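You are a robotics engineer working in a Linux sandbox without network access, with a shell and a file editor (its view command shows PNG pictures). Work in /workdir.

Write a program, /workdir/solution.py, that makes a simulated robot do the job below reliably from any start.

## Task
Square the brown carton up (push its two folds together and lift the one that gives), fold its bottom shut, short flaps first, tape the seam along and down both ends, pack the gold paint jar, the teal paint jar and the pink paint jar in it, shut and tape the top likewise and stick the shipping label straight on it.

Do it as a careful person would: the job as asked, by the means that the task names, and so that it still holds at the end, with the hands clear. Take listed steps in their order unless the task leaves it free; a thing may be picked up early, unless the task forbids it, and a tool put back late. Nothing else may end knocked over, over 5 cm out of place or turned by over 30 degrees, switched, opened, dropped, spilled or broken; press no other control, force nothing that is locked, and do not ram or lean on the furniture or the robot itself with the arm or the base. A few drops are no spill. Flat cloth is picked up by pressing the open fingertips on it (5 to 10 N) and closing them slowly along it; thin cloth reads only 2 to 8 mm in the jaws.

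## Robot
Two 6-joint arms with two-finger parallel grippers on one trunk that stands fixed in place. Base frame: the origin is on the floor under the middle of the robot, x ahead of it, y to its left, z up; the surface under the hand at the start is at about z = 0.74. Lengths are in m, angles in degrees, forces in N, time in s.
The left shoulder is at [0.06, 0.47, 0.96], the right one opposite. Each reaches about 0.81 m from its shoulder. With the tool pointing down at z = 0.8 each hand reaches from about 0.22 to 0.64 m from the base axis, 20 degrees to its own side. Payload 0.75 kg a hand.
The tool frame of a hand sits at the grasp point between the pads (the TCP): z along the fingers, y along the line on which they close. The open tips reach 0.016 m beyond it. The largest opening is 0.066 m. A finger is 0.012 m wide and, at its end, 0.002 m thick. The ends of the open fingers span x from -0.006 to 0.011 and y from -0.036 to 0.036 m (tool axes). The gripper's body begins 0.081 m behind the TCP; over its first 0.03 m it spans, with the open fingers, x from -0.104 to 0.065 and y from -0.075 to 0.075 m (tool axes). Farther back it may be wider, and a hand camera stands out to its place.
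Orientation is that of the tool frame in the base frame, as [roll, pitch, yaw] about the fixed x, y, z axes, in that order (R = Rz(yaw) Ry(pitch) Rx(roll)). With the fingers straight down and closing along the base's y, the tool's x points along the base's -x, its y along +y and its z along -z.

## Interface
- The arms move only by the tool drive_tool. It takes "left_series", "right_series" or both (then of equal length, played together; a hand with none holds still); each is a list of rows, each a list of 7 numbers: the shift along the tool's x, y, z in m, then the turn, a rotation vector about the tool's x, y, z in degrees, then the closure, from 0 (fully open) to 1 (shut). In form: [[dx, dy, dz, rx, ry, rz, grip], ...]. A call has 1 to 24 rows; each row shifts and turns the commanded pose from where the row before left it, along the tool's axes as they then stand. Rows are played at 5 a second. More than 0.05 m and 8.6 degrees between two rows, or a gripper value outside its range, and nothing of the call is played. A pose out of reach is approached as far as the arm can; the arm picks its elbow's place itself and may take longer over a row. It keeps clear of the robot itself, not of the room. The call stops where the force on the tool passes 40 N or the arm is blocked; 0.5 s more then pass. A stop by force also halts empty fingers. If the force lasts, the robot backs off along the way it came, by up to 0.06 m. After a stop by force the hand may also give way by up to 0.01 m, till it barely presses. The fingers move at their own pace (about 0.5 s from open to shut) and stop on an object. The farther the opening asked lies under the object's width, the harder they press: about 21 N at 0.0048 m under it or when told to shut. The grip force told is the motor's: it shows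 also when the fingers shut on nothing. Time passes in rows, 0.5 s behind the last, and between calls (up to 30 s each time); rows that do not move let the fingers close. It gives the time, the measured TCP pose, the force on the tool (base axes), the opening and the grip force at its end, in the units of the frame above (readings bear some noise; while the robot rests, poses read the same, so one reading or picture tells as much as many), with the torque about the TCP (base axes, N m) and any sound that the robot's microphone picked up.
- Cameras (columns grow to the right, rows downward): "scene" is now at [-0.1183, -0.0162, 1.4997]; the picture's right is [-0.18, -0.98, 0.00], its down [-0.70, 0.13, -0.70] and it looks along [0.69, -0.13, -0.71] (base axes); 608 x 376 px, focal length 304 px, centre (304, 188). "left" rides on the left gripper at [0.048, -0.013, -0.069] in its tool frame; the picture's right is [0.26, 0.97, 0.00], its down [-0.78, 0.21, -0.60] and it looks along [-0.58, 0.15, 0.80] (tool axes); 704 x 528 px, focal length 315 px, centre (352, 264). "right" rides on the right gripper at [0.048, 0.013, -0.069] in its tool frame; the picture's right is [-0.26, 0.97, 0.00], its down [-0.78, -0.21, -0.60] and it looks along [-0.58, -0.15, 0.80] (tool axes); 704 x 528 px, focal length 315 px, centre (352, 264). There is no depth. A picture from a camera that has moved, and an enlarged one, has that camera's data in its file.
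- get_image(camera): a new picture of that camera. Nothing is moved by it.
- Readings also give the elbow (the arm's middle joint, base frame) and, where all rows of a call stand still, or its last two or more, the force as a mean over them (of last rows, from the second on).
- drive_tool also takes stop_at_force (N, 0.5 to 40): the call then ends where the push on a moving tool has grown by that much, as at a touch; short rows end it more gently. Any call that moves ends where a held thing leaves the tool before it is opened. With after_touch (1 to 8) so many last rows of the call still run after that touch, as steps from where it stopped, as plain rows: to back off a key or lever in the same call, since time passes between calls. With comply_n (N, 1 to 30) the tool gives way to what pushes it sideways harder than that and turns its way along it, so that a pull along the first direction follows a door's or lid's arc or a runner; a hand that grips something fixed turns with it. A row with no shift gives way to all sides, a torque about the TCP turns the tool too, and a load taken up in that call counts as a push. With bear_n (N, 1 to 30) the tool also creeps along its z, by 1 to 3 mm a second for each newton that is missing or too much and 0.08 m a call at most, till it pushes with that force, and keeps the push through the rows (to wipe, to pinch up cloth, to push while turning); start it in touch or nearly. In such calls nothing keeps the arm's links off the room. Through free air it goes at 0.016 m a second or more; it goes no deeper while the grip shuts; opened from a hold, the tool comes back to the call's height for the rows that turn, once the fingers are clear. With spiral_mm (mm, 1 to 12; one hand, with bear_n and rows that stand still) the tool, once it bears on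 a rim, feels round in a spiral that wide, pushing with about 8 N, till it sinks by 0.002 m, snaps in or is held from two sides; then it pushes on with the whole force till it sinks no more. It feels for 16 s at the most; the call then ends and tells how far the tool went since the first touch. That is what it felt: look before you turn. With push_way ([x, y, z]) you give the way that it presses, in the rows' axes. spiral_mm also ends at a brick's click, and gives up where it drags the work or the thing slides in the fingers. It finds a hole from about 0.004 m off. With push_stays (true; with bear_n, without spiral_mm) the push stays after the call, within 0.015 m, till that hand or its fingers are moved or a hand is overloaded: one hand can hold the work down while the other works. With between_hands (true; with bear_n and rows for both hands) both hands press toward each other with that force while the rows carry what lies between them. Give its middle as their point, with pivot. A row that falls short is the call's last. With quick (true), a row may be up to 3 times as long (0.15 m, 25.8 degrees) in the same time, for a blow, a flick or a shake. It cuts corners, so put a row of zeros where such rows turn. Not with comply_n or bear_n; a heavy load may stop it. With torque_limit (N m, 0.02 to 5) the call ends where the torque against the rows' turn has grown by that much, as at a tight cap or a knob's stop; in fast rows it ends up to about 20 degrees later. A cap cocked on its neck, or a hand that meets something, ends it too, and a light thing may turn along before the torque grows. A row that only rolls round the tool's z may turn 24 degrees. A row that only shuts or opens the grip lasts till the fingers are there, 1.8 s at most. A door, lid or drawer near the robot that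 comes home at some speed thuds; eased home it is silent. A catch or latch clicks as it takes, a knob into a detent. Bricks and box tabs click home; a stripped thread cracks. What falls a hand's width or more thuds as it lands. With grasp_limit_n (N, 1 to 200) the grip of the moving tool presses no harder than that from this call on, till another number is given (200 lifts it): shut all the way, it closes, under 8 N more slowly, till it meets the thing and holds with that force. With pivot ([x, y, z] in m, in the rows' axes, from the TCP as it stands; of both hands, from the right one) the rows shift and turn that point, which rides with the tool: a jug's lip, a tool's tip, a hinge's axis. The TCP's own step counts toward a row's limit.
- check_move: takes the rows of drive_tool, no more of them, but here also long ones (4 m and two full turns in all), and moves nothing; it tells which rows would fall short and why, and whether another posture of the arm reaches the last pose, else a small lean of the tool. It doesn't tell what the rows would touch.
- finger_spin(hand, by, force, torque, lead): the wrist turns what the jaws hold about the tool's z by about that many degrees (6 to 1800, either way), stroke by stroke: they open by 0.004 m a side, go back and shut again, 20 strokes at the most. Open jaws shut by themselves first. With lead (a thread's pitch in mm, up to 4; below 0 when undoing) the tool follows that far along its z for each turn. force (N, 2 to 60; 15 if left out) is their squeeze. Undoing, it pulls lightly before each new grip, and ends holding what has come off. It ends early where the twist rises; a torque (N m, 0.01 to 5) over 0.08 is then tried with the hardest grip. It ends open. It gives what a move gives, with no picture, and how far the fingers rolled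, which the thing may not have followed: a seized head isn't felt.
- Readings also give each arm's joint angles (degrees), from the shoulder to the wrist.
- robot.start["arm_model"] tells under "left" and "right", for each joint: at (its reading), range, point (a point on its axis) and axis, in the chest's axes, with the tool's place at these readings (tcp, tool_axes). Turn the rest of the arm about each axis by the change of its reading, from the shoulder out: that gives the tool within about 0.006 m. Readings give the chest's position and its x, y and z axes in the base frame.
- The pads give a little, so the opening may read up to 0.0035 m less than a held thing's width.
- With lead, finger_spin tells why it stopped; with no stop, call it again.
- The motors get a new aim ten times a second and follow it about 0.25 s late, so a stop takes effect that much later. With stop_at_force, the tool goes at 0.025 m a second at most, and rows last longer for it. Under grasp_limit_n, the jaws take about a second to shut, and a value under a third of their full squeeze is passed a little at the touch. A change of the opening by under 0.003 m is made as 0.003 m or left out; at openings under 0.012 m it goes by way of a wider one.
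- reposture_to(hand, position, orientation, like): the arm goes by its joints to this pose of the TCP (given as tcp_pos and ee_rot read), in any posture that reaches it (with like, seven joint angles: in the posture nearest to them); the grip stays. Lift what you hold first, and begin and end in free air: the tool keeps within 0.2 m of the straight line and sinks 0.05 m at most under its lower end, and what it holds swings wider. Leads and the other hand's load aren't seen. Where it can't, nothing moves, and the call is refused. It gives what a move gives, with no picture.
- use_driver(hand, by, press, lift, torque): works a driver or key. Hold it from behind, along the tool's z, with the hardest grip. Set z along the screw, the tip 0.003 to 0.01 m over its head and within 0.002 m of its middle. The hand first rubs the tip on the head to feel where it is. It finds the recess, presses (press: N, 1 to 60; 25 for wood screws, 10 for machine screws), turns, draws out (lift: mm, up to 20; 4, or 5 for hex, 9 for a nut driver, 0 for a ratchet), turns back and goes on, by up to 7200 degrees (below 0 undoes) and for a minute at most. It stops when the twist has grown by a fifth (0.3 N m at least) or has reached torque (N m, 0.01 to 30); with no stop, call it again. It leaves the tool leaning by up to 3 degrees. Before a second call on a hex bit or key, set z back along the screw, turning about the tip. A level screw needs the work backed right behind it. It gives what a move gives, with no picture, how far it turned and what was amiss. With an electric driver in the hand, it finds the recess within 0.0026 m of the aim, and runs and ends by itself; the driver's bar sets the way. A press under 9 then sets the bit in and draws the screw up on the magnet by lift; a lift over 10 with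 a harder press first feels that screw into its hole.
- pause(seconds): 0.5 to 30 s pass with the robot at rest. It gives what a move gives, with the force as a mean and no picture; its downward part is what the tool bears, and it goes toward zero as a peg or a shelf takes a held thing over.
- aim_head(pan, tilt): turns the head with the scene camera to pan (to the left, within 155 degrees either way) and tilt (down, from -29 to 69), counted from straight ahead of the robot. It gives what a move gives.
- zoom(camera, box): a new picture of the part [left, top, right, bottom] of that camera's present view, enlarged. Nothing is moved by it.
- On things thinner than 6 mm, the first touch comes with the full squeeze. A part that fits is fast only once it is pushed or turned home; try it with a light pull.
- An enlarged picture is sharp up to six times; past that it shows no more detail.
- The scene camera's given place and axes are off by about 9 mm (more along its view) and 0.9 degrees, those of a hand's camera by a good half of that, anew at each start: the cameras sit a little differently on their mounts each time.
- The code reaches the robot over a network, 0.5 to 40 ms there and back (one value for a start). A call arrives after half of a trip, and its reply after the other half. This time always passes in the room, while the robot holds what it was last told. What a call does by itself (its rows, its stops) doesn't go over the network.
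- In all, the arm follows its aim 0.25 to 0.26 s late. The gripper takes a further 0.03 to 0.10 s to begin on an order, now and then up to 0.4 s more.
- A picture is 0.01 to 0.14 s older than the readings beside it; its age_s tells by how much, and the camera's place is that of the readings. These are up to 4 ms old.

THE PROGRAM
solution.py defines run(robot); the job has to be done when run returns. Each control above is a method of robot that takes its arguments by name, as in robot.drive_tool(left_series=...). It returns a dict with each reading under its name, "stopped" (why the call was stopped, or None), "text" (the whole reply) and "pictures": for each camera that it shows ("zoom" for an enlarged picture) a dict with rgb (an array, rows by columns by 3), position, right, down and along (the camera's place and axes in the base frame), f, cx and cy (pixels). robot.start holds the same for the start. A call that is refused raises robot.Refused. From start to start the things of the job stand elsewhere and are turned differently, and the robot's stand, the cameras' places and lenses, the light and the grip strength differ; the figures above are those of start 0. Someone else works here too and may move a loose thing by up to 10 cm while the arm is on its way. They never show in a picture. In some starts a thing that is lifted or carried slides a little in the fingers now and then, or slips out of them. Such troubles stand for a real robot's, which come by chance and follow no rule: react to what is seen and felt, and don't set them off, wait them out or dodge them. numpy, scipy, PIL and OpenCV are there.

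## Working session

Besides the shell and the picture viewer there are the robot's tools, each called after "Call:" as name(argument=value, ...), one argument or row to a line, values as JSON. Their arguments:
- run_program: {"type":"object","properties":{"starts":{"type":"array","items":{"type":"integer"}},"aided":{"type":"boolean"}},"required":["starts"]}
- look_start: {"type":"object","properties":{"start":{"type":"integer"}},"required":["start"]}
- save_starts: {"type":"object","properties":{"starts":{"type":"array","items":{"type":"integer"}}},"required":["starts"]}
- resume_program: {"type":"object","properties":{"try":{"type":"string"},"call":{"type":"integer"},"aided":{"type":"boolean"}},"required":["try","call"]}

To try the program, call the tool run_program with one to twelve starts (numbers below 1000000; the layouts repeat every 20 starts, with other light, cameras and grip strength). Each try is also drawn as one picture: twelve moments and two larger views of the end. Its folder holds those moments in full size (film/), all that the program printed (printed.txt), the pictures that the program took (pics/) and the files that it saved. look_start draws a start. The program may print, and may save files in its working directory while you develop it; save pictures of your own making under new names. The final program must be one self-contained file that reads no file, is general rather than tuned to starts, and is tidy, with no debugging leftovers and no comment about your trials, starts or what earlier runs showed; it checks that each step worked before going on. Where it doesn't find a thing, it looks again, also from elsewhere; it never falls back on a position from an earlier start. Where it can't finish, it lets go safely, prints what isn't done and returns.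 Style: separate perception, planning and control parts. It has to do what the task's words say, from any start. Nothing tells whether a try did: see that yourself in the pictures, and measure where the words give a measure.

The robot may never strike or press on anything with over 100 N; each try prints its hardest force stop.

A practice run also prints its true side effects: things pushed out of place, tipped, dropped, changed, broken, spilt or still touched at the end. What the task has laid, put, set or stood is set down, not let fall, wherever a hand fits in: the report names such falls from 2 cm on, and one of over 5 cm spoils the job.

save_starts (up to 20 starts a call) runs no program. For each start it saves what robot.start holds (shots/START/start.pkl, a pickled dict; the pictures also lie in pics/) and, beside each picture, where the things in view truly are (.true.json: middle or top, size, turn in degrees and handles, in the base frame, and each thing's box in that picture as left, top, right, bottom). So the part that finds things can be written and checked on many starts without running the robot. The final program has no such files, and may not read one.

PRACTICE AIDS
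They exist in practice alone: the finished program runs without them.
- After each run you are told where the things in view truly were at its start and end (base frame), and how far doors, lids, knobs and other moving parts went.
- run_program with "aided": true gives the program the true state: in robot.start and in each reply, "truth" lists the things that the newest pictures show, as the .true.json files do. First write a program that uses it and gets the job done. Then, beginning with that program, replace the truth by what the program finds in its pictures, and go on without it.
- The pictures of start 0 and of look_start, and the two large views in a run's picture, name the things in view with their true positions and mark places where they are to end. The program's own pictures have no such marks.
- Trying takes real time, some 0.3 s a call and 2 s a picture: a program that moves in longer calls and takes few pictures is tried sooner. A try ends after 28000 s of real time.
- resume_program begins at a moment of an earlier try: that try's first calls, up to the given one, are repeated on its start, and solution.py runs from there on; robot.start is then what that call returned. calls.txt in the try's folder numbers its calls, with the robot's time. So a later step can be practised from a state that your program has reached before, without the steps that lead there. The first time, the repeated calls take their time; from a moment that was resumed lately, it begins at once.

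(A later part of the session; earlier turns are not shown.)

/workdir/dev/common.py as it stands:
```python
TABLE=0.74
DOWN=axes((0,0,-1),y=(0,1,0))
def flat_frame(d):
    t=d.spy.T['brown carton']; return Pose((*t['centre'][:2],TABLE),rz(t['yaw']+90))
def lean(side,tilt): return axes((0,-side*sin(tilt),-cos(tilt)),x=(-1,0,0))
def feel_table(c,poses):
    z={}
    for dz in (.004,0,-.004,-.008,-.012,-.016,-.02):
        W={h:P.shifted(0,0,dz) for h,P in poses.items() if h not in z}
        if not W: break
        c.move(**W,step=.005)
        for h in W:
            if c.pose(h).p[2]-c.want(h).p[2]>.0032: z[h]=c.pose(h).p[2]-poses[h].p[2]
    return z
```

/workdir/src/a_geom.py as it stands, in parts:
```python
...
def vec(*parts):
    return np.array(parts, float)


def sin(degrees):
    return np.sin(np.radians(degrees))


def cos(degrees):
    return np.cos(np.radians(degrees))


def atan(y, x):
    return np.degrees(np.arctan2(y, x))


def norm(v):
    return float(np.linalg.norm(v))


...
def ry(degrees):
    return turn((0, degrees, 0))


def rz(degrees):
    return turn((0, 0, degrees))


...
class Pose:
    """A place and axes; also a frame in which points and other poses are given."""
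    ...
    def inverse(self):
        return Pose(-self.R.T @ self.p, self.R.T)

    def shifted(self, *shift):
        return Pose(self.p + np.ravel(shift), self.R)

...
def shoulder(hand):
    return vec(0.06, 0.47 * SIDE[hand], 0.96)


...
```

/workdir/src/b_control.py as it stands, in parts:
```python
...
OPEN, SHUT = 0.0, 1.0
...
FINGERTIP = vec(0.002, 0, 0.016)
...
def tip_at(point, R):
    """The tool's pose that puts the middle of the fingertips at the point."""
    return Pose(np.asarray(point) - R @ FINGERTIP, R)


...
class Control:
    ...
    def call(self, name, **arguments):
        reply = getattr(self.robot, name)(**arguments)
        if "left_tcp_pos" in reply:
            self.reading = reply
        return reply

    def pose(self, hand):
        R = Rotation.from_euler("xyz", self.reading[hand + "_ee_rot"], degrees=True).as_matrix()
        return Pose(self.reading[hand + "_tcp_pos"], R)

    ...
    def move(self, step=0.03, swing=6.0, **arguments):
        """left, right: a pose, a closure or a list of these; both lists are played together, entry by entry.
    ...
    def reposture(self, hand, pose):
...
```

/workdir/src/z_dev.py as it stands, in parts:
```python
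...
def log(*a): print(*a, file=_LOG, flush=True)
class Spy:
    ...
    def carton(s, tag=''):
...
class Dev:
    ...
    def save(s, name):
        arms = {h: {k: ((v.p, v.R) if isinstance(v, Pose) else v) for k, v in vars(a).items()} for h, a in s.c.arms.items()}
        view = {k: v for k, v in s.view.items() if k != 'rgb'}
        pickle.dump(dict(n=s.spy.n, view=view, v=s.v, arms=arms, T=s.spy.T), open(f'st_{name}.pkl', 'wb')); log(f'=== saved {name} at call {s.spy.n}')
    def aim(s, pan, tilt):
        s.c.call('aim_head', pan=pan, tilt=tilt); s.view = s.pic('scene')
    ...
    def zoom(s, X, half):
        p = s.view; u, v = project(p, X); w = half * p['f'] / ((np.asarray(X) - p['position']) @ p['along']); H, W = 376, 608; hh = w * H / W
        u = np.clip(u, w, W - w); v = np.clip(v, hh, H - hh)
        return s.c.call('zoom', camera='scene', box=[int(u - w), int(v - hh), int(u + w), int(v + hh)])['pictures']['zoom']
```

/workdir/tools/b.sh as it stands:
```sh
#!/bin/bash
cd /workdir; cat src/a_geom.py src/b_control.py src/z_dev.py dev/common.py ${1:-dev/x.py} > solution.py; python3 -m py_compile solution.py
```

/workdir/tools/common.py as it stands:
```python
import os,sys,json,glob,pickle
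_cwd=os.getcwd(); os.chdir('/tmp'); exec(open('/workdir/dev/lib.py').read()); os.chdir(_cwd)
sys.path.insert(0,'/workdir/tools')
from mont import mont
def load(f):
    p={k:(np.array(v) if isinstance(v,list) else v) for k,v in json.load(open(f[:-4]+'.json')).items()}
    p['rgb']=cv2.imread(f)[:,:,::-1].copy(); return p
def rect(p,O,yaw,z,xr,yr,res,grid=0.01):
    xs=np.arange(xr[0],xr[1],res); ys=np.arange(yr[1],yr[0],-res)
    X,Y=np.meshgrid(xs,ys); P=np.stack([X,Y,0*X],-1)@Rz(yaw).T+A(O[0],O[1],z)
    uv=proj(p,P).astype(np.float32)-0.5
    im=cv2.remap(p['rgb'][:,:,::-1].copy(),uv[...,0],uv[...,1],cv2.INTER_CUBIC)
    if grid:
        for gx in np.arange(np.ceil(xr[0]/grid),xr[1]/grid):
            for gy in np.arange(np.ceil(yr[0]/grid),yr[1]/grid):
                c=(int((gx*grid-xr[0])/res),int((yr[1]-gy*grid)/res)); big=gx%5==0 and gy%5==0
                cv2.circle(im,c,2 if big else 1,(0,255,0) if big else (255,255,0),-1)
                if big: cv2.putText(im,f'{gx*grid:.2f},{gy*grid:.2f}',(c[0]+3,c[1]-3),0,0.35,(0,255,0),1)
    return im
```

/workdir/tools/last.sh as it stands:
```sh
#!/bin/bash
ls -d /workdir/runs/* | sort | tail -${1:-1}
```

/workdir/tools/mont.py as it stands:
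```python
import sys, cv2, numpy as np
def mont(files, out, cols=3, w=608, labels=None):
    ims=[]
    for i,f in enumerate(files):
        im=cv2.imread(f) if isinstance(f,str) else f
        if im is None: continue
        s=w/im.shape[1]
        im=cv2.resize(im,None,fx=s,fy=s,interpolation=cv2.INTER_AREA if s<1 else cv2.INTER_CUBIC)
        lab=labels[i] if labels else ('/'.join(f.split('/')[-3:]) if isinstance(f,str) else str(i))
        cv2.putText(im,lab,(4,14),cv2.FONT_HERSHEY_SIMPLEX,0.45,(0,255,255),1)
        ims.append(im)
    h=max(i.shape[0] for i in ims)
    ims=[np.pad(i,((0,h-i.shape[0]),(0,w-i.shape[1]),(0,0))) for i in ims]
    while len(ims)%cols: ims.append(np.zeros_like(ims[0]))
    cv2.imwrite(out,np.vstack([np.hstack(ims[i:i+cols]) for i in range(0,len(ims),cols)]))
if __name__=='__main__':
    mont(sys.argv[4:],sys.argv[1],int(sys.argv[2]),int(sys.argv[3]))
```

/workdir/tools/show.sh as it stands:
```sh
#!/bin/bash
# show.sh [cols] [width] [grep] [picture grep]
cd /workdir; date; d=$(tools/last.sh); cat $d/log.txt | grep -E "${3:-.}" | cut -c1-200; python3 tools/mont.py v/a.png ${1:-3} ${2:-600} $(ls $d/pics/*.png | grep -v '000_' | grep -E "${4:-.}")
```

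Call:
run_program(
  starts=[34,13,10],
  aided=true,
)

```text
start 34: the program crashed; ended at 93 s after 66 calls; force stops 4, the hardest at 54 N; side effects: none; picture: runs/025_start34/film.png
truly, at the start (base frame, m): brown carton middle [0.378, -0.125, 0.742], turned -90.0 degrees; gold paint jar middle [0.285, 0.065, 0.772], turned -83.0 degrees; brown carton inside top [0.336, -0.125, 0.818], turned -90.0 degrees; teal paint jar middle [0.323, 0.197, 0.772], turned 6.0 degrees; pink paint jar middle [0.405, 0.152, 0.772], turned 20.0 degrees; shipping label middle [0.52, 0.13, 0.815], turned -90.0 degrees; brown carton left wall middle [0.378, -0.09, 0.748], turned to 2.0 degrees (shut 90.0, open 0.0); brown carton left bottom flap middle [0.296, -0.09, 0.748], turned to 0.0 degrees (shut 90.0, open 0.0); brown carton front bottom flap middle [0.292, -0.125, 0.742], turned to 0.0 degrees (shut 90.0, open 0.0); label feeder middle [0.546, 0.13, 0.777], turned -90.0 degrees; brown carton left top flap middle [0.46, -0.09, 0.748], turned to 0.0 degrees (shut 90.0, open 0.0); brown carton front top flap middle [0.464, -0.125, 0.742], turned to 0.0 degrees (shut 90.0, open 0.0); purple t-shirt middle [0.349, 0.353, 0.761], its own corners (two of the hem, then the upper outer ends) [[0.306, 0.345, 0.745], [0.292, 0.372, 0.742], [0.335, 0.308, 0.741], [0.292, 0.426, 0.741]], the middle of its top edge [0.388, 0.342, 0.746], 27% lying open; brown carton back wall middle [0.378, -0.275, 0.751], turned to 178.0 degrees (shut 90.0, open 0.0); brown carton back bottom flap middle [0.292, -0.275, 0.751], turned to 0.0 degrees (shut 90.0, open 0.0); brown carton back top flap middle [0.464, -0.275, 0.751], turned to 0.0 degrees (shut 90.0, open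 0.0)
truly, at the end (base frame, m): brown carton middle [0.365, -0.104, 0.742], turned -95.0 degrees; gold paint jar middle [0.285, 0.065, 0.772], turned -83.0 degrees; brown carton inside top [0.323, -0.101, 0.818], turned -95.0 degrees; teal paint jar middle [0.323, 0.197, 0.772], turned 6.0 degrees; pink paint jar middle [0.407, 0.158, 0.772], turned 20.0 degrees; shipping label middle [0.52, 0.13, 0.815], turned -90.0 degrees; brown carton left wall middle [0.368, -0.069, 0.748], turned to 2.0 degrees (shut 90.0, open 0.0); brown carton right wall middle [0.349, -0.289, 0.744], turned to 2.0 degrees (shut 90.0, open 0.0); brown carton left top flap middle [0.45, -0.076, 0.748], turned to 0.0 degrees (shut 90.0, open 0.0); brown carton left bottom flap middle [0.286, -0.062, 0.748], turned to 0.0 degrees (shut 90.0, open 0.0); brown carton back wall middle [0.352, -0.253, 0.751], turned to 178.0 degrees (shut 90.0, open 0.0); red tape gun middle [0.409, -0.506, 0.769], turned 10.0 degrees; brown carton front top flap middle [0.451, -0.112, 0.742], turned to 0.3 degrees (shut 90.0, open 0.0); brown carton back top flap middle [0.438, -0.261, 0.751], turned to -0.0 degrees (shut 90.0, open 0.0); brown carton back bottom flap middle [0.266, -0.246, 0.751], turned to 0.0 degrees (shut 90.0, open 0.0); brown carton front bottom flap middle [0.279, -0.097, 0.742], turned to 0.3 degrees (shut 90.0, open 0.0)
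truly, parts that move: brown carton left wall turns from 90 (shut) to 0 (open) degrees: 2 at the start, 2 to 9 on the way, 2 at the end; brown carton left bottom flap turns from 90 (shut) to 0 (open) degrees: 0 at the start, 0 to 0 on the way, 0 at the end; brown carton front bottom flap turns from 90 (shut) to 0 (open) degrees: 0 at the start, 0 to 0.4 on the way, 0.3 at the end; brown carton left top flap turns from 90 (shut) to 0 (open) degrees: 0 at the start, 0 to 0 on the way, 0 at the end; brown carton front top flap turns from 90 (shut) to 0 (open) degrees: 0 at the start, 0 to 0.4 on the way, 0.3 at the end; brown carton back wall turns from 90 (shut) to 0 (open) degrees: 178 at the start, 171 to 178 on the way, 178 at the end; brown carton back bottom flap turns from 90 (shut) to 0 (open) degrees: 0 at the start, 0 to 0 on the way, 0 at the end; brown carton back top flap turns from 90 (shut) to 0 (open) degrees: 0 at the start, -0.1 to 0 on the way, -0 at the end
Traceback (most recent call last):
  File "solution.py", line 361, in run
    attempt(d,tl,tr)
    ~~~~~~~^^^^^^^^^
  File "solution.py", line 345, in attempt
    z=feel_table(c,{'left':L(.128,0),'right':R(-.278,0)}); zl,zr=z['left'],z['right']
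                                                                 ~^^^^^^^^
KeyError: 'left'

start 13: the program ran to its end; ended at 179 s after 133 calls; force stops 0; side effects: none; picture: runs/025_start13/film.png
truly, at the start (base frame, m): brown carton middle [0.478, -0.125, 0.742], turned -90.0 degrees; gold paint jar middle [0.353, 0.177, 0.772], turned 94.0 degrees; brown carton inside top [0.436, -0.125, 0.818], turned -90.0 degrees; teal paint jar middle [0.439, 0.2, 0.772], turned -26.0 degrees; pink paint jar middle [0.432, 0.059, 0.772], turned 178.0 degrees; shipping label middle [0.62, 0.13, 0.815], turned -90.0 degrees; brown carton left bottom flap middle [0.396, -0.09, 0.748], turned to 0.0 degrees (shut 90.0, open 0.0); brown carton front bottom flap middle [0.392, -0.125, 0.742], turned to 0.0 degrees (shut 90.0, open 0.0); brown carton left wall middle [0.478, -0.09, 0.748], turned to 2.0 degrees (shut 90.0, open 0.0); brown carton back bottom flap middle [0.392, -0.275, 0.751], turned to 0.0 degrees (shut 90.0, open 0.0); brown carton back wall middle [0.478, -0.275, 0.751], turned to 178.0 degrees (shut 90.0, open 0.0); brown carton left top flap middle [0.56, -0.09, 0.748], turned to 0.0 degrees (shut 90.0, open 0.0); brown carton front top flap middle [0.564, -0.125, 0.742], turned to 0.0 degrees (shut 90.0, open 0.0); purple t-shirt middle [0.449, 0.353, 0.761], its own corners (two of the hem, then the upper outer ends) [[0.406, 0.345, 0.745], [0.392, 0.372, 0.742], [0.435, 0.308, 0.741], [0.392, 0.426, 0.741]], the middle of its top edge [0.488, 0.342, 0.746], 27% lying open; brown carton back top flap middle [0.564, -0.275, 0.751], turned to 0.0 degrees (shut 90.0, open 0.0); label feeder middle [0.646, 0.13, 0.777],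 turned -90.0 degrees
truly, at the end (base frame, m): brown carton middle [0.445, -0.085, 0.742], turned -101.0 degrees; gold paint jar middle [0.353, 0.177, 0.772], turned 94.0 degrees; brown carton inside top [0.403, -0.077, 0.818], turned -101.0 degrees; teal paint jar middle [0.439, 0.2, 0.772], turned -26.0 degrees; pink paint jar middle [0.422, 0.078, 0.772], turned 177.0 degrees; shipping label middle [0.62, 0.13, 0.815], turned -90.0 degrees; brown carton right wall middle [0.409, -0.266, 0.744], turned to 2.0 degrees (shut 90.0, open 0.0); brown carton left wall middle [0.452, -0.05, 0.748], turned to 2.0 degrees (shut 90.0, open 0.0); brown carton right bottom flap middle [0.328, -0.25, 0.744], turned to -0.0 degrees (shut 90.0, open 0.0); brown carton back wall middle [0.416, -0.232, 0.751], turned to 178.0 degrees (shut 90.0, open 0.0); brown carton left bottom flap middle [0.371, -0.034, 0.748], turned to 0.1 degrees (shut 90.0, open 0.0); brown carton left top flap middle [0.532, -0.066, 0.748], turned to 0.1 degrees (shut 90.0, open 0.0); brown carton back bottom flap middle [0.331, -0.215, 0.751], turned to 0.1 degrees (shut 90.0, open 0.0); brown carton back top flap middle [0.501, -0.248, 0.751], turned to -0.0 degrees (shut 90.0, open 0.0); brown carton front bottom flap middle [0.36, -0.068, 0.742], turned to 0.3 degrees (shut 90.0, open 0.0); label feeder middle [0.646, 0.13, 0.777], turned -90.0 degrees
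truly, parts that move: brown carton left bottom flap turns from 90 (shut) to 0 (open) degrees: 0 at the start, 0 to 0.1 on the way, 0.1 at the end; brown carton front bottom flap turns from 90 (shut) to 0 (open) degrees: 0 at the start, 0 to 0.5 on the way, 0.3 at the end; brown carton left wall turns from 90 (shut) to 0 (open) degrees: 2 at the start, 2 to 7.7 on the way, 2 at the end; brown carton back bottom flap turns from 90 (shut) to 0 (open) degrees: 0 at the start, 0 to 0.1 on the way, 0.1 at the end; brown carton back wall turns from 90 (shut) to 0 (open) degrees: 178 at the start, 172.3 to 178 on the way, 178 at the end; brown carton left top flap turns from 90 (shut) to 0 (open) degrees: 0 at the start, 0 to 0.1 on the way, 0.1 at the end; brown carton front top flap turns from 90 (shut) to 0 (open) degrees: 0 at the start, 0 to 0.3 on the way, 0.2 at the end; brown carton back top flap turns from 90 (shut) to 0 (open) degrees: 0 at the start, -0.1 to 0 on the way, -0 at the end

start 10: the program ran to its end; ended at 153 s after 110 calls; force stops 1, the hardest at 40 N; side effects: none; picture: runs/025_start10/film.png
truly, at the start (base frame, m): brown carton middle [0.402, 0.021, 0.742], turned -88.0 degrees; gold paint jar middle [0.402, 0.213, 0.772], turned -104.0 degrees; brown carton inside top [0.36, 0.02, 0.818], turned -88.0 degrees; teal paint jar middle [0.441, 0.288, 0.772], turned -21.0 degrees; pink paint jar middle [0.544, 0.166, 0.772], turned 41.0 degrees; shipping label middle [0.601, 0.278, 0.815], turned -87.0 degrees; brown carton back bottom flap middle [0.32, -0.131, 0.751], turned to 0.0 degrees (shut 90.0, open 0.0); brown carton back wall middle [0.406, -0.129, 0.751], turned to 178.0 degrees (shut 90.0, open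 0.0); brown carton front bottom flap middle [0.316, 0.019, 0.742], turned to 0.0 degrees (shut 90.0, open 0.0); brown carton left bottom flap middle [0.319, 0.054, 0.748], turned to 0.0 degrees (shut 90.0, open 0.0); brown carton left wall middle [0.401, 0.056, 0.748], turned to 2.0 degrees (shut 90.0, open 0.0); brown carton back top flap middle [0.492, -0.127, 0.751], turned to 0.0 degrees (shut 90.0, open 0.0); brown carton front top flap middle [0.488, 0.023, 0.742], turned to 0.0 degrees (shut 90.0, open 0.0); brown carton left top flap middle [0.484, 0.058, 0.748], turned to 0.0 degrees (shut 90.0, open 0.0); purple t-shirt middle [0.449, 0.453, 0.761], its own corners (two of the hem, then the upper outer ends) [[0.406, 0.445, 0.745], [0.392, 0.472, 0.742], [0.435, 0.408, 0.741], [0.392, 0.527, 0.741]], the middle of its top edge [0.488, 0.442, 0.746], 27% lying open; label feeder middle [0.627, 0.279, 0.777], turned -87.0 degrees
truly, at the end (base frame, m): brown carton middle [0.4, 0.056, 0.742], turned -88.0 degrees; gold paint jar middle [0.432, 0.238, 0.772], turned -116.0 degrees; brown carton inside top [0.358, 0.054, 0.818], turned -88.0 degrees; teal paint jar middle [0.441, 0.288, 0.772], turned -21.0 degrees; pink paint jar middle [0.548, 0.169, 0.772], turned 36.0 degrees; shipping label middle [0.601, 0.278, 0.815], turned -87.0 degrees; brown carton right wall middle [0.406, -0.129, 0.744], turned to 2.0 degrees (shut 90.0, open 0.0); brown carton left wall middle [0.399, 0.091, 0.748], turned to 2.0 degrees (shut 90.0, open 0.0); brown carton left bottom flap middle [0.317, 0.088, 0.748], turned to 0.0 degrees (shut 90.0, open 0.0); brown carton back wall middle [0.405, -0.094, 0.751], turned to 178.0 degrees (shut 90.0, open 0.0); brown carton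 left top flap middle [0.481, 0.093, 0.748], turned to 0.0 degrees (shut 90.0, open 0.0); brown carton back bottom flap middle [0.318, -0.097, 0.751], turned to 0.0 degrees (shut 90.0, open 0.0); brown carton back top flap middle [0.491, -0.091, 0.751], turned to 0.1 degrees (shut 90.0, open 0.0); brown carton front bottom flap middle [0.314, 0.053, 0.742], turned to 0.1 degrees (shut 90.0, open 0.0); brown carton front top flap middle [0.486, 0.058, 0.742], turned to 0.0 degrees (shut 90.0, open 0.0); red tape gun middle [0.489, -0.407, 0.769], turned 4.0 degrees
truly, parts that move: brown carton back bottom flap turns from 90 (shut) to 0 (open) degrees: 0 at the start, 0 to 0 on the way, 0 at the end; brown carton back wall turns from 90 (shut) to 0 (open) degrees: 178 at the start, 178 to 178 on the way, 178 at the end; brown carton front bottom flap turns from 90 (shut) to 0 (open) degrees: 0 at the start, 0 to 0.1 on the way, 0.1 at the end; brown carton left bottom flap turns from 90 (shut) to 0 (open) degrees: 0 at the start, 0 to 0 on the way, 0 at the end; brown carton left wall turns from 90 (shut) to 0 (open) degrees: 2 at the start, 2 to 2.1 on the way, 2 at the end; brown carton back top flap turns from 90 (shut) to 0 (open) degrees: 0 at the start, 0 to 0.1 on the way, 0.1 at the end; brown carton front top flap turns from 90 (shut) to 0 (open) degrees: 0 at the start, -0.1 to 0 on the way, 0 at the end; brown carton left top flap turns from 90 (shut) to 0 (open) degrees: 0 at the start, 0 to 0 on the way, 0 at the end
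```

```bash
cd /workdir; for d in $(tools/last.sh 3); do echo $d; grep -E "RES|TRUTH|!!" $d/log.txt | cut -c1-150; done
```

```text
/workdir/runs/025_start10
RES 19/19 lift=0.02 zup=0.001: FAIL y=-0.232 F=35 lw=2.0 tilt=2 z=0.0036,0.0019
   TRUTH released C[0.402, 0.014, 0.742] yaw-88.0 tilt0 bw=178 lw=2
RES 24/12 lift=0.02 zup=0.001: FAIL y=-0.228 F=35 lw=2.1 tilt=2 z=0.0105,0.0011
   TRUTH released C[0.402, 0.01, 0.742] yaw-88.0 tilt0 bw=178 lw=2
RES 12/12 lift=0.02 zup=0.001: FAIL y=-0.236 F=36 lw=2.0 tilt=2 z=0.0022,0.0012
   TRUTH released C[0.403, 0.006, 0.742] yaw-88.0 tilt0 bw=178 lw=2
RES 24/24 lift=0.02 zup=0.001: FAIL y=-0.204 F=27 lw=2.0 tilt=2 z=0.0124,0.0025
   TRUTH released C[0.4, 0.05, 0.742] yaw-88.0 tilt0 bw=178 lw=2
   !! stopped in row 2 (right hand): the force on the tool passed its limit at 40 N (the readings are from after the stop); the commanded pose is now 
RES 12/24 lift=0.02 zup=0.001: FAIL y=-0.204 F=9 lw=2.0 tilt=0 z=0.0162,0.0030
   TRUTH released C[0.399, 0.059, 0.742] yaw-88.0 tilt0 bw=178 lw=2
RES 19/5 lift=0.02 zup=0.001: FAIL y=-0.232 F=34 lw=2.0 tilt=2 z=0.0036,0.0009
   TRUTH released C[0.4, 0.056, 0.742] yaw-88.0 tilt0 bw=178 lw=2
/workdir/runs/025_start13
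RES 19/19 lift=0.02 zup=0.001: FAIL y=-0.204 F=33 lw=2.1 tilt=3 z=-0.0038,0.0005
   TRUTH released C[0.481, -0.124, 0.742] yaw-90.0 tilt0 bw=178 lw=2
RES 24/12 lift=0.02 zup=0.001: FAIL y=-0.204 F=32 lw=2.0 tilt=2 z=-0.0040,0.0003
   TRUTH released C[0.472, -0.103, 0.77] yaw-93.0 tilt7 bw=178 lw=2
RES 12/12 lift=0.02 zup=0.001: FAIL y=-0.208 F=35 lw=2.2 tilt=2 z=-0.0029,0.0003
   TRUTH released C[0.464, -0.103, 0.742] yaw-96.0 tilt0 bw=178 lw=2
RES 24/24 lift=0.02 zup=0.001: gave y=-0.216 F=30 lw=7.7 tilt=0 z=-0.0036,0.0005
   TRUTH released C[0.455, -0.081, 0.77] yaw-99.0 tilt7 bw=178 lw=2
RES 12/24 lift=0.02 zup=0.001: FAIL y=-0.216 F=37 lw=2.0 tilt=2 z=-0.0028,0.0004
   TRUTH released C[0.446, -0.082, 0.742] yaw-101.0 tilt0 bw=178 lw=2
RES 19/5 lift=0.02 zup=0.001: FAIL y=-0.216 F=35 lw=2.0 tilt=2 z=-0.0031,0.0002
   TRUTH released C[0.445, -0.085, 0.742] yaw-101.0 tilt0 bw=178 lw=2
/workdir/runs/025_start34
RES 19/19 lift=0.02 zup=0.001: gave y=-0.228 F=33 lw=9.0 tilt=0 z=-0.0066,-0.0005
   TRUTH released C[0.38, -0.125, 0.742] yaw-90.0 tilt0 bw=178 lw=2
RES 24/12 lift=0.02 zup=0.001: gave y=-0.236 F=25 lw=8.4 tilt=0 z=-0.0069,-0.0002
   TRUTH released C[0.372, -0.105, 0.774] yaw-92.0 tilt8 bw=178 lw=2
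RES 12/12 lift=0.02 zup=0.001: gave y=-0.232 F=36 lw=8.0 tilt=0 z=-0.0059,-0.0002
   TRUTH released C[0.365, -0.104, 0.742] yaw-95.0 tilt0 bw=178 lw=2
   !! stopped in row 2 (right hand): the force on the tool passed its limit at 44 N (the readings are from after the stop); the commanded pose is now 
   !! stopped in row 4 (right hand): the force on the tool passed its limit at 46 N (the readings are from after the stop); the commanded pose is now 
   !! stopped in row 5 (right hand): the force on the tool passed its limit at 43 N (the readings are from after the stop); the commanded pose is now 
   !! stopped in row 4 (right hand): the force on the tool passed its limit at 54 N (the readings are from after the stop); the commanded pose is now 
```

```bash
cd /workdir
cat >> dev/common.py <<'EOF'
def aimed(azimuth,tilt): return rz(azimuth)@ry(-tilt)@DOWN
def move_jar(d,name,xy,hand='left',az=None,tilt=0):
    c=d.c; p=np.array(d.spy.T[name+' paint jar']['centre']); p[2]=.785; q=vec(*xy,.786)
    a=lambda p:atan(*(p-shoulder(hand))[1::-1]) if az is None else az
    P,Q=Pose(p,aimed(a(p),tilt)),Pose(q,aimed(a(q),tilt))
    c.move(**{hand:[OPEN,P.shifted(0,0,.09),P,SHUT,P.shifted(0,0,.09),Q.shifted(0,0,.09),Q,OPEN,Q.shifted(0,0,.1)]})
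    log('jar',name,d.spy.T[name+' paint jar'])
EOF
cat > dev/x.py <<'EOF'
def attempt(d,tl,tr,zleft,zright,lift=.0):
    c=d.c; F=flat_frame(d); RL,RR=lean(1,tl),lean(-1,tr)
    L=lambda y,z:F@tip_at((-.005,y,z),RL); R=lambda y,z:F@tip_at((-.005,y,z),RR)
    c.reposture('left',L(.128,.05)); c.reposture('right',R(-.278,.05))
    c.move(left=[SHUT,L(.128,.04),L(.128,.012)],right=[SHUT,R(-.278,.04),R(-.278,.012)])
    z=feel_table(c,{'left':L(.128,0.004),'right':R(-.278,0.004)}); zl,zr=z['left']+.004,z['right']+.004
    c.move(left=L(.128,zl+max(zleft,0)+.001),right=R(-.278,zr+zright+.002),step=.005)
    c.move(left=L(.11,zl+zleft),right=R(-.255,zr+zright),step=.005)
    h=lambda:f"h={1000*((c.pose('left')@FINGERTIP)[2]-TABLE-zl):.1f},{1000*((c.pose('right')@FINGERTIP)[2]-TABLE-zr):.1f}"
    h0=h(); d.zoom(F@(0,-.26,0.005),.025); d.zoom(F@(0,.11,0),.025)
    c.move(right=R(-.252,zr+zright+lift),step=.005); res='FAIL'
    for y in np.arange(-.248,-.2,.004):
        ok=c.move(right=R(y,zr+zright+lift),step=.005); f=norm(c.reading['right_ft_force']); lw=d.spy.T['brown carton left wall']['now']
        if not ok: res='stop'; break
        if lw>4: res='gave'; break
        if f>33: break
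    log(f'RES {tl}/{tr} zleft={zleft} zright={zright} {h0} lift={lift}: {res} y={y:.3f} F={f:.0f} lw={lw} tilt={d.spy.T["brown carton"]["tilt"]} z={zl:.4f},{zr:.4f}')
    c.move(right=[R(-.26,zr+zright+.003),R(-.29,zr+zright),R(-.29,.03),R(-.245,.03),R(-.245,zr+.006)],step=.008)
    c.move(left=[L(.13,zl),L(.13,.04)],step=.01); c.move(right=R(-.245,.04)); d.spy.carton('released')
def run(robot):
    d=Dev(robot); c=d.c
    c.reposture('left',Pose((.33,.25,1.02),DOWN)); c.reposture('right',Pose((.33,-.33,1.02),DOWN))
    d.aim(-5,50); F=flat_frame(d)
    move_jar(d,'gold',(.34,.34)); move_jar(d,'teal',(.5,.33),az=0)
    c.move(left=F@tip_at((0,.128,.12),lean(1,20)),right=F@tip_at((0,-.278,.12),lean(-1,20)))
    d.save('clear')
    for tl,tr,zl,zr in ((35,33,-.001,.008),(35,33,-.001,.005),(35,33,-.001,.002),(35,17,-.001,.002),(35,33,.002,.0065),(20,33,-.001,.0065)):
        attempt(d,tl,tr,zl,zr,.015)
EOF
tools/b.sh
```

```text
(no output)
```

Call:
run_program(
  starts=[10],
  aided=true,
)

```text
start 10: the program ran to its end; ended at 171 s after 131 calls; force stops 0; side effects: order carton right is still touched; picture: runs/026_start10/film.png
truly, at the start (base frame, m): brown carton middle [0.402, 0.021, 0.742], turned -88.0 degrees; gold paint jar middle [0.402, 0.213, 0.772], turned -104.0 degrees; brown carton inside top [0.36, 0.02, 0.818], turned -88.0 degrees; teal paint jar middle [0.441, 0.288, 0.772], turned -21.0 degrees; pink paint jar middle [0.544, 0.166, 0.772], turned 41.0 degrees; shipping label middle [0.601, 0.278, 0.815], turned -87.0 degrees; brown carton back bottom flap middle [0.32, -0.131, 0.751], turned to 0.0 degrees (shut 90.0, open 0.0); brown carton back wall middle [0.406, -0.129, 0.751], turned to 178.0 degrees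 (shut 90.0, open 0.0); brown carton front bottom flap middle [0.316, 0.019, 0.742], turned to 0.0 degrees (shut 90.0, open 0.0); brown carton left bottom flap middle [0.319, 0.054, 0.748], turned to 0.0 degrees (shut 90.0, open 0.0); brown carton left wall middle [0.401, 0.056, 0.748], turned to 2.0 degrees (shut 90.0, open 0.0); brown carton back top flap middle [0.492, -0.127, 0.751], turned to 0.0 degrees (shut 90.0, open 0.0); brown carton front top flap middle [0.488, 0.023, 0.742], turned to 0.0 degrees (shut 90.0, open 0.0); brown carton left top flap middle [0.484, 0.058, 0.748], turned to 0.0 degrees (shut 90.0, open 0.0); purple t-shirt middle [0.449, 0.453, 0.761], its own corners (two of the hem, then the upper outer ends) [[0.406, 0.445, 0.745], [0.392, 0.472, 0.742], [0.435, 0.408, 0.741], [0.392, 0.527, 0.741]], the middle of its top edge [0.488, 0.442, 0.746], 27% lying open; label feeder middle [0.627, 0.279, 0.777], turned -87.0 degrees
truly, at the end (base frame, m): brown carton middle [0.42, 0.119, 0.75], turned -76.0 degrees; gold paint jar middle [0.336, 0.338, 0.772], turned -93.0 degrees; brown carton inside top [0.379, 0.114, 0.827], turned -76.0 degrees; teal paint jar middle [0.502, 0.326, 0.772], turned -21.0 degrees; pink paint jar middle [0.56, 0.181, 0.772], turned 30.0 degrees; shipping label middle [0.601, 0.278, 0.815], turned -87.0 degrees; brown carton right wall middle [0.466, -0.06, 0.767], turned to 2.0 degrees (shut 90.0, open 0.0); brown carton left wall middle [0.412, 0.153, 0.754], turned to 2.0 degrees (shut 90.0, open 0.0); brown carton left bottom flap middle [0.332, 0.133, 0.755], turned to -0.2 degrees (shut 90.0, open 0.0); brown carton right bottom flap middle [0.386, -0.08, 0.768], turned to 0.6 degrees (shut 90.0,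 open 0.0); brown carton back wall middle [0.457, -0.025, 0.771], turned to 178.0 degrees (shut 90.0, open 0.0); brown carton left top flap middle [0.492, 0.173, 0.754], turned to -0.2 degrees (shut 90.0, open 0.0); brown carton back bottom flap middle [0.373, -0.047, 0.771], turned to -0.2 degrees (shut 90.0, open 0.0); brown carton front bottom flap middle [0.337, 0.098, 0.751], turned to 0.5 degrees (shut 90.0, open 0.0); brown carton back top flap middle [0.541, -0.004, 0.771], turned to -0.6 degrees (shut 90.0, open 0.0); purple t-shirt middle [0.449, 0.453, 0.761], its own corners (two of the hem, then the upper outer ends) [[0.406, 0.445, 0.745], [0.392, 0.472, 0.742], [0.435, 0.408, 0.741], [0.392, 0.527, 0.741]], the middle of its top edge [0.488, 0.442, 0.746], 27% lying open
truly, parts that move: brown carton back bottom flap turns from 90 (shut) to 0 (open) degrees: 0 at the start, -0.2 to 0.2 on the way, -0.2 at the end; brown carton back wall turns from 90 (shut) to 0 (open) degrees: 178 at the start, 173.2 to 178 on the way, 178 at the end; brown carton front bottom flap turns from 90 (shut) to 0 (open) degrees: 0 at the start, 0 to 0.6 on the way, 0.5 at the end; brown carton left bottom flap turns from 90 (shut) to 0 (open) degrees: 0 at the start, -0.2 to 0 on the way, -0.2 at the end; brown carton left wall turns from 90 (shut) to 0 (open) degrees: 2 at the start, 2 to 6.8 on the way, 2 at the end; brown carton back top flap turns from 90 (shut) to 0 (open) degrees: 0 at the start, -0.7 to 0 on the way, -0.6 at the end; brown carton front top flap turns from 90 (shut) to 0 (open) degrees: 0 at the start, 0 to 0.6 on the way, 0.6 at the end; brown carton left top flap turns from 90 (shut) to 0 (open) degrees: 0 at the start, -0.2 to 0 on the way, -0.2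 at the end
```

```bash
cd /workdir && tools/show.sh 4 480 "RES|TRUTH|!!|jar|saved" zoom
```

```text
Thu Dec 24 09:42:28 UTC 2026
jar gold {'name': 'gold paint jar', 'centre': [0.337, 0.337, 0.772], 'size': [0.048, 0.048, 0.064], 'yaw': -93.0, 'tilt': 0, 'foot_top_z': [0.74, 0.804]}
jar teal {'name': 'teal paint jar', 'centre': [0.502, 0.326, 0.772], 'size': [0.048, 0.048, 0.064], 'yaw': -21.0, 'tilt': 0, 'foot_top_z': [0.74, 0.804]}
=== saved clear at call 9
RES 35/33 zleft=-0.001 zright=0.008 h=-0.1,7.2 lift=0.015: gave y=-0.244 F=18 lw=6.8 tilt=0 z=0.0081,0.0040
   TRUTH released C[0.404, 0.018, 0.742] yaw-89.0 tilt0 bw=178 lw=2
RES 35/33 zleft=-0.001 zright=0.005 h=0.3,3.6 lift=0.015: FAIL y=-0.224 F=33 lw=2.0 tilt=1 z=0.0078,0.0040
   TRUTH released C[0.402, 0.036, 0.774] yaw-89.0 tilt0 bw=178 lw=2
RES 35/33 zleft=-0.001 zright=0.002 h=-1.4,-0.4 lift=0.015: FAIL y=-0.212 F=36 lw=2.0 tilt=2 z=0.0163,0.0137
   TRUTH released C[0.399, 0.055, 0.774] yaw-89.0 tilt0 bw=178 lw=2
RES 35/17 zleft=-0.001 zright=0.002 h=-0.0,2.5 lift=0.015: FAIL y=-0.228 F=35 lw=2.0 tilt=1 z=0.0082,0.0016
   TRUTH released C[0.407, 0.077, 0.762] yaw-83.0 tilt6 bw=178 lw=2
RES 35/33 zleft=0.002 zright=0.0065 h=-0.1,5.5 lift=0.015: gave y=-0.248 F=12 lw=4.6 tilt=1 z=0.0080,0.0042
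   TRUTH released C[0.416, 0.102, 0.762] yaw-75.0 tilt6 bw=178 lw=2
RES 20/33 zleft=-0.001 zright=0.0065 h=-0.8,5.2 lift=0.015: FAIL y=-0.204 F=32 lw=2.0 tilt=1 z=0.0060,0.0043
   TRUTH released C[0.42, 0.119, 0.75] yaw-76.0 tilt4 bw=178 lw=2
```

View /workdir/v/a.png

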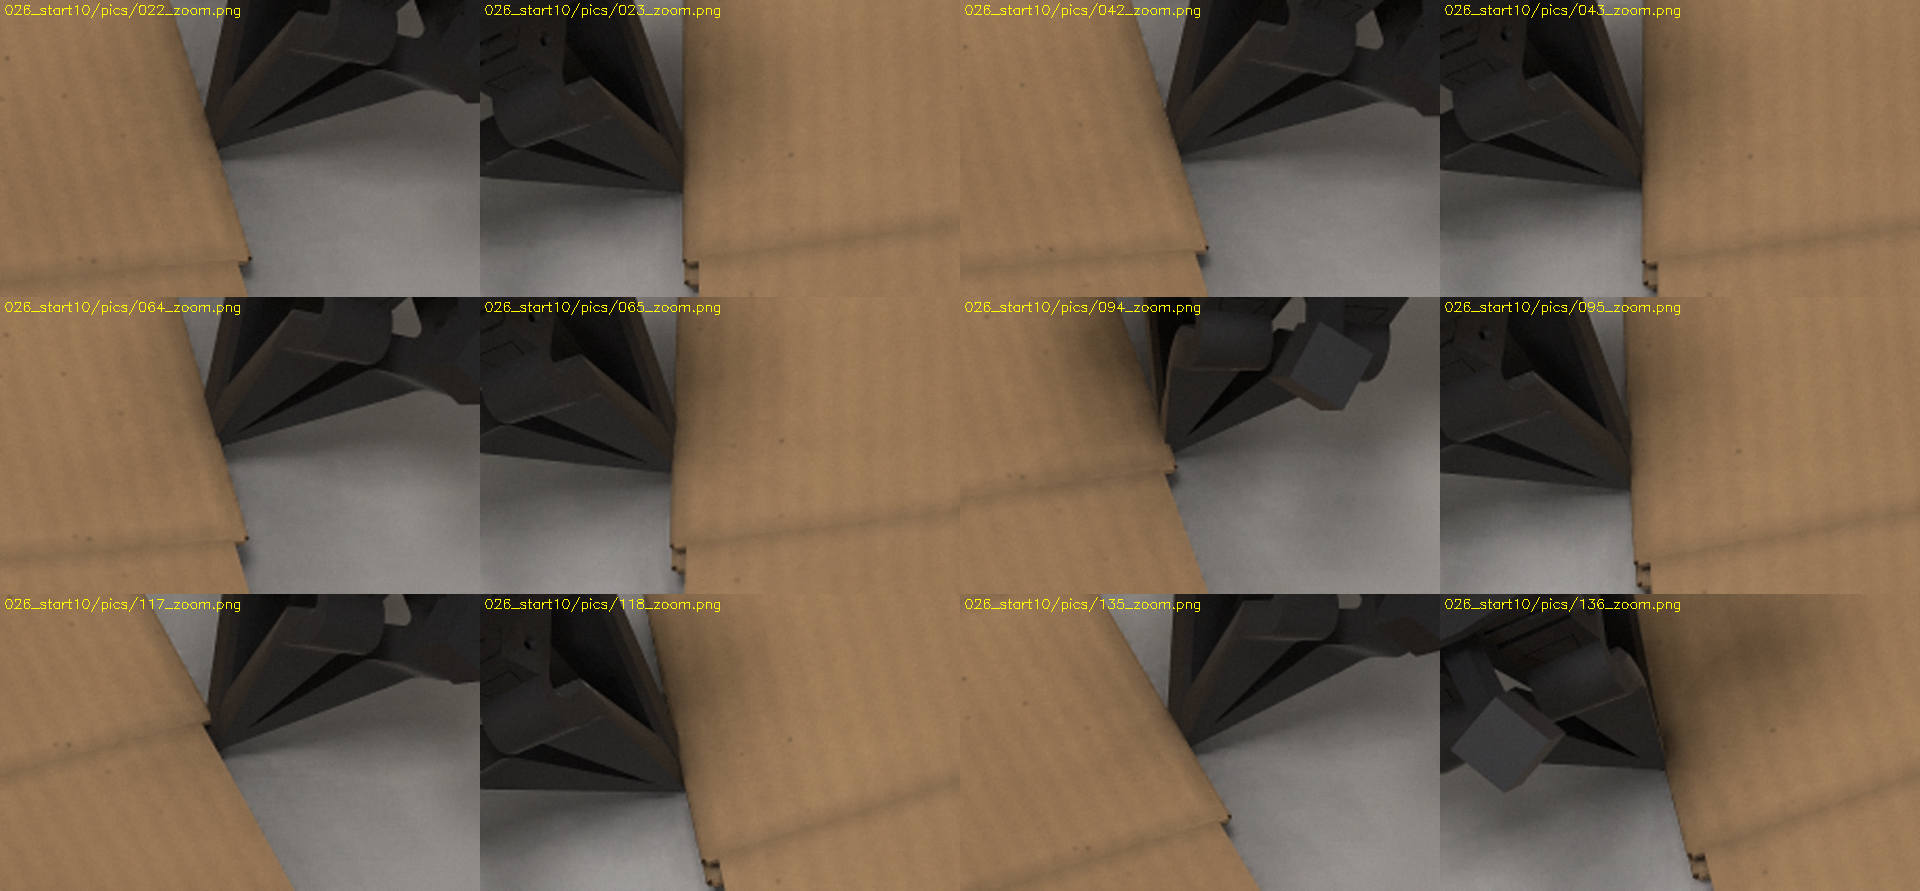

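```bash
cd /workdir
cat > dev/x.py <<'EOF'
def open_tube(d,tl=35,tr=33,zright=.0065):
    c=d.c; F=flat_frame(d); RL,RR=lean(1,tl),lean(-1,tr)
    L=lambda y,z:F@tip_at((-.005,y,z),RL); R=lambda y,z:F@tip_at((-.005,y,z),RR)
    c.reposture('left',L(.128,.05)); c.reposture('right',R(-.278,.05))
    c.move(left=[SHUT,L(.128,.04),L(.128,.012)],right=[SHUT,R(-.278,.04),R(-.278,.012)])
    z=feel_table(c,{'left':L(.128,0.004),'right':R(-.278,0.004)}); zl,zr=z['left']+.004,z['right']+.004
    c.move(left=L(.128,zl+.001),right=R(-.278,zr+zright+.002),step=.005)
    c.move(left=L(.11,zl-.001),right=R(-.255,zr+zright),step=.005)
    tips=lambda:[F.inverse()@(c.pose(h)@FINGERTIP)-(0,0,z) for h,z in (('left',zl),('right',zr))]
    def note(tag): a,b=tips(); d.spy.carton(f'{tag} L={a[1:]} R={b[1:]} dist={norm(a-b):.4f}')
    note('touch')
    arc=lambda th,push,inward=0:R(-.262+.15-(.15-inward)*cos(th)+push,zr+zright+(.15-inward)*sin(th))
    c.move(right=arc(6,.012),step=.005); note('prelift')
    c.move(right=arc(6,.02),step=.004); note('push')
    for th,push,inw in ((14,.02,0),(22,.016,0),(32,.01,0),(45,.007,0),(62,.004,.002),(78,.004,.003)):
        c.move(right=arc(th,push,inw),step=.008); note(f'arc {th}')
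    d.zoom(c.pose('right')@FINGERTIP,.04); d.zoom(F@(0,-.05,.08),.25)
    c.move(left=[L(.125,zl+.003),L(.14,zl+.02),L(.22,.15),L(.3,.22)],step=.02); note('left gone')
    for th in (90,102,112,120,127):
        c.move(right=arc(th,.004,.003),step=.01); note(f'arc {th}')
    d.zoom(c.pose('right')@FINGERTIP,.04); d.zoom(F@(0,.0,.08),.25)
    c.move(right=[arc(112,0,-.004),arc(100,0,-.015),arc(90,0,-.05)],step=.01); note('released')
    c.call('pause',seconds=5); note('later')
    d.zoom(F@(0,-.0,0.08),.25); d.save('square')
def run(robot):
    d=Dev(robot,'/workdir/runs/026_start10/st_clear.pkl'); c=d.c
    d.aim(-5,50)
    open_tube(d)
EOF
tools/b.sh
```

```text
(no output)
```

Call:
resume_program(
  try="runs/026_start10",
  call=9,
  aided=true,
)

```text
start 10: the program ran to its end; ended at 66 s after 31 calls; force stops 0; side effects: none; picture: runs/027_start10/film.png
truly, at the start (base frame, m): brown carton middle [0.402, 0.021, 0.742], turned -88.0 degrees; gold paint jar middle [0.402, 0.213, 0.772], turned -104.0 degrees; brown carton inside top [0.36, 0.02, 0.818], turned -88.0 degrees; teal paint jar middle [0.441, 0.288, 0.772], turned -21.0 degrees; pink paint jar middle [0.544, 0.166, 0.772], turned 41.0 degrees; shipping label middle [0.601, 0.278, 0.815], turned -87.0 degrees; brown carton back bottom flap middle [0.32, -0.131, 0.751], turned to 0.0 degrees (shut 90.0, open 0.0); brown carton back wall middle [0.406, -0.129, 0.751], turned to 178.0 degrees (shut 90.0, open 0.0); brown carton front bottom flap middle [0.316, 0.019, 0.742], turned to 0.0 degrees (shut 90.0, open 0.0); brown carton left bottom flap middle [0.319, 0.054, 0.748], turned to 0.0 degrees (shut 90.0, open 0.0); brown carton left wall middle [0.401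, 0.056, 0.748], turned to 2.0 degrees (shut 90.0, open 0.0); brown carton back top flap middle [0.492, -0.127, 0.751], turned to 0.0 degrees (shut 90.0, open 0.0); brown carton front top flap middle [0.488, 0.023, 0.742], turned to 0.0 degrees (shut 90.0, open 0.0); brown carton left top flap middle [0.484, 0.058, 0.748], turned to 0.0 degrees (shut 90.0, open 0.0); purple t-shirt middle [0.449, 0.453, 0.761], its own corners (two of the hem, then the upper outer ends) [[0.406, 0.445, 0.745], [0.392, 0.472, 0.742], [0.435, 0.408, 0.741], [0.392, 0.527, 0.741]], the middle of its top edge [0.488, 0.442, 0.746], 27% lying open; label feeder middle [0.627, 0.279, 0.777], turned -87.0 degrees
truly, at the end (base frame, m): brown carton middle [0.392, 0.104, 0.742], turned -91.0 degrees; gold paint jar middle [0.337, 0.337, 0.772], turned -93.0 degrees; brown carton inside top [0.35, 0.104, 0.818], turned -91.0 degrees; teal paint jar middle [0.502, 0.326, 0.772], turned -21.0 degrees; pink paint jar middle [0.544, 0.166, 0.772], turned 41.0 degrees; shipping label middle [0.601, 0.278, 0.815], turned -87.0 degrees; brown carton back wall middle [0.39, -0.037, 0.797], turned to 159.9 degrees (shut 90.0, open 0.0); brown carton back top flap middle [0.476, -0.039, 0.797], turned to 0.0 degrees (shut 90.0, open 0.0); brown carton right wall middle [0.389, -0.078, 0.768], turned to 20.1 degrees (shut 90.0, open 0.0); brown carton back bottom flap middle [0.304, -0.036, 0.797], turned to 0.0 degrees (shut 90.0, open 0.0); brown carton right top flap middle [0.472, -0.079, 0.768], turned to 0.9 degrees (shut 90.0, open 0.0); brown carton right bottom flap middle [0.307, -0.076, 0.768], turned to 0.5 degrees (shut 90.0, open 0.0); purple t-shirt middle [0.449, 0.453, 0.761], its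 own corners (two of the hem, then the upper outer ends) [[0.406, 0.445, 0.745], [0.392, 0.472, 0.742], [0.435, 0.408, 0.741], [0.392, 0.527, 0.741]], the middle of its top edge [0.488, 0.442, 0.746], 27% lying open; brown carton left wall middle [0.393, 0.144, 0.771], turned to 20.1 degrees (shut 90.0, open 0.0); brown carton left bottom flap middle [0.311, 0.145, 0.771], turned to 0.1 degrees (shut 90.0, open 0.0); brown carton left top flap middle [0.476, 0.142, 0.771], turned to 0.0 degrees (shut 90.0, open 0.0)
truly, parts that move: brown carton back bottom flap turns from 90 (shut) to 0 (open) degrees: 0 at the start, 0 to 0 on the way, 0 at the end; brown carton back wall turns from 90 (shut) to 0 (open) degrees: 178 at the start, 99.9 to 178 on the way, 159.9 at the end; brown carton front bottom flap turns from 90 (shut) to 0 (open) degrees: 0 at the start, 0 to 0.3 on the way, 0.2 at the end; brown carton left bottom flap turns from 90 (shut) to 0 (open) degrees: 0 at the start, 0 to 0.1 on the way, 0.1 at the end; brown carton left wall turns from 90 (shut) to 0 (open) degrees: 2 at the start, 2 to 80.1 on the way, 20.1 at the end; brown carton back top flap turns from 90 (shut) to 0 (open) degrees: 0 at the start, 0 to 0 on the way, 0 at the end; brown carton front top flap turns from 90 (shut) to 0 (open) degrees: 0 at the start, 0 to 0.9 on the way, 0.9 at the end; brown carton left top flap turns from 90 (shut) to 0 (open) degrees: 0 at the start, 0 to 0 on the way, 0 at the end
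```

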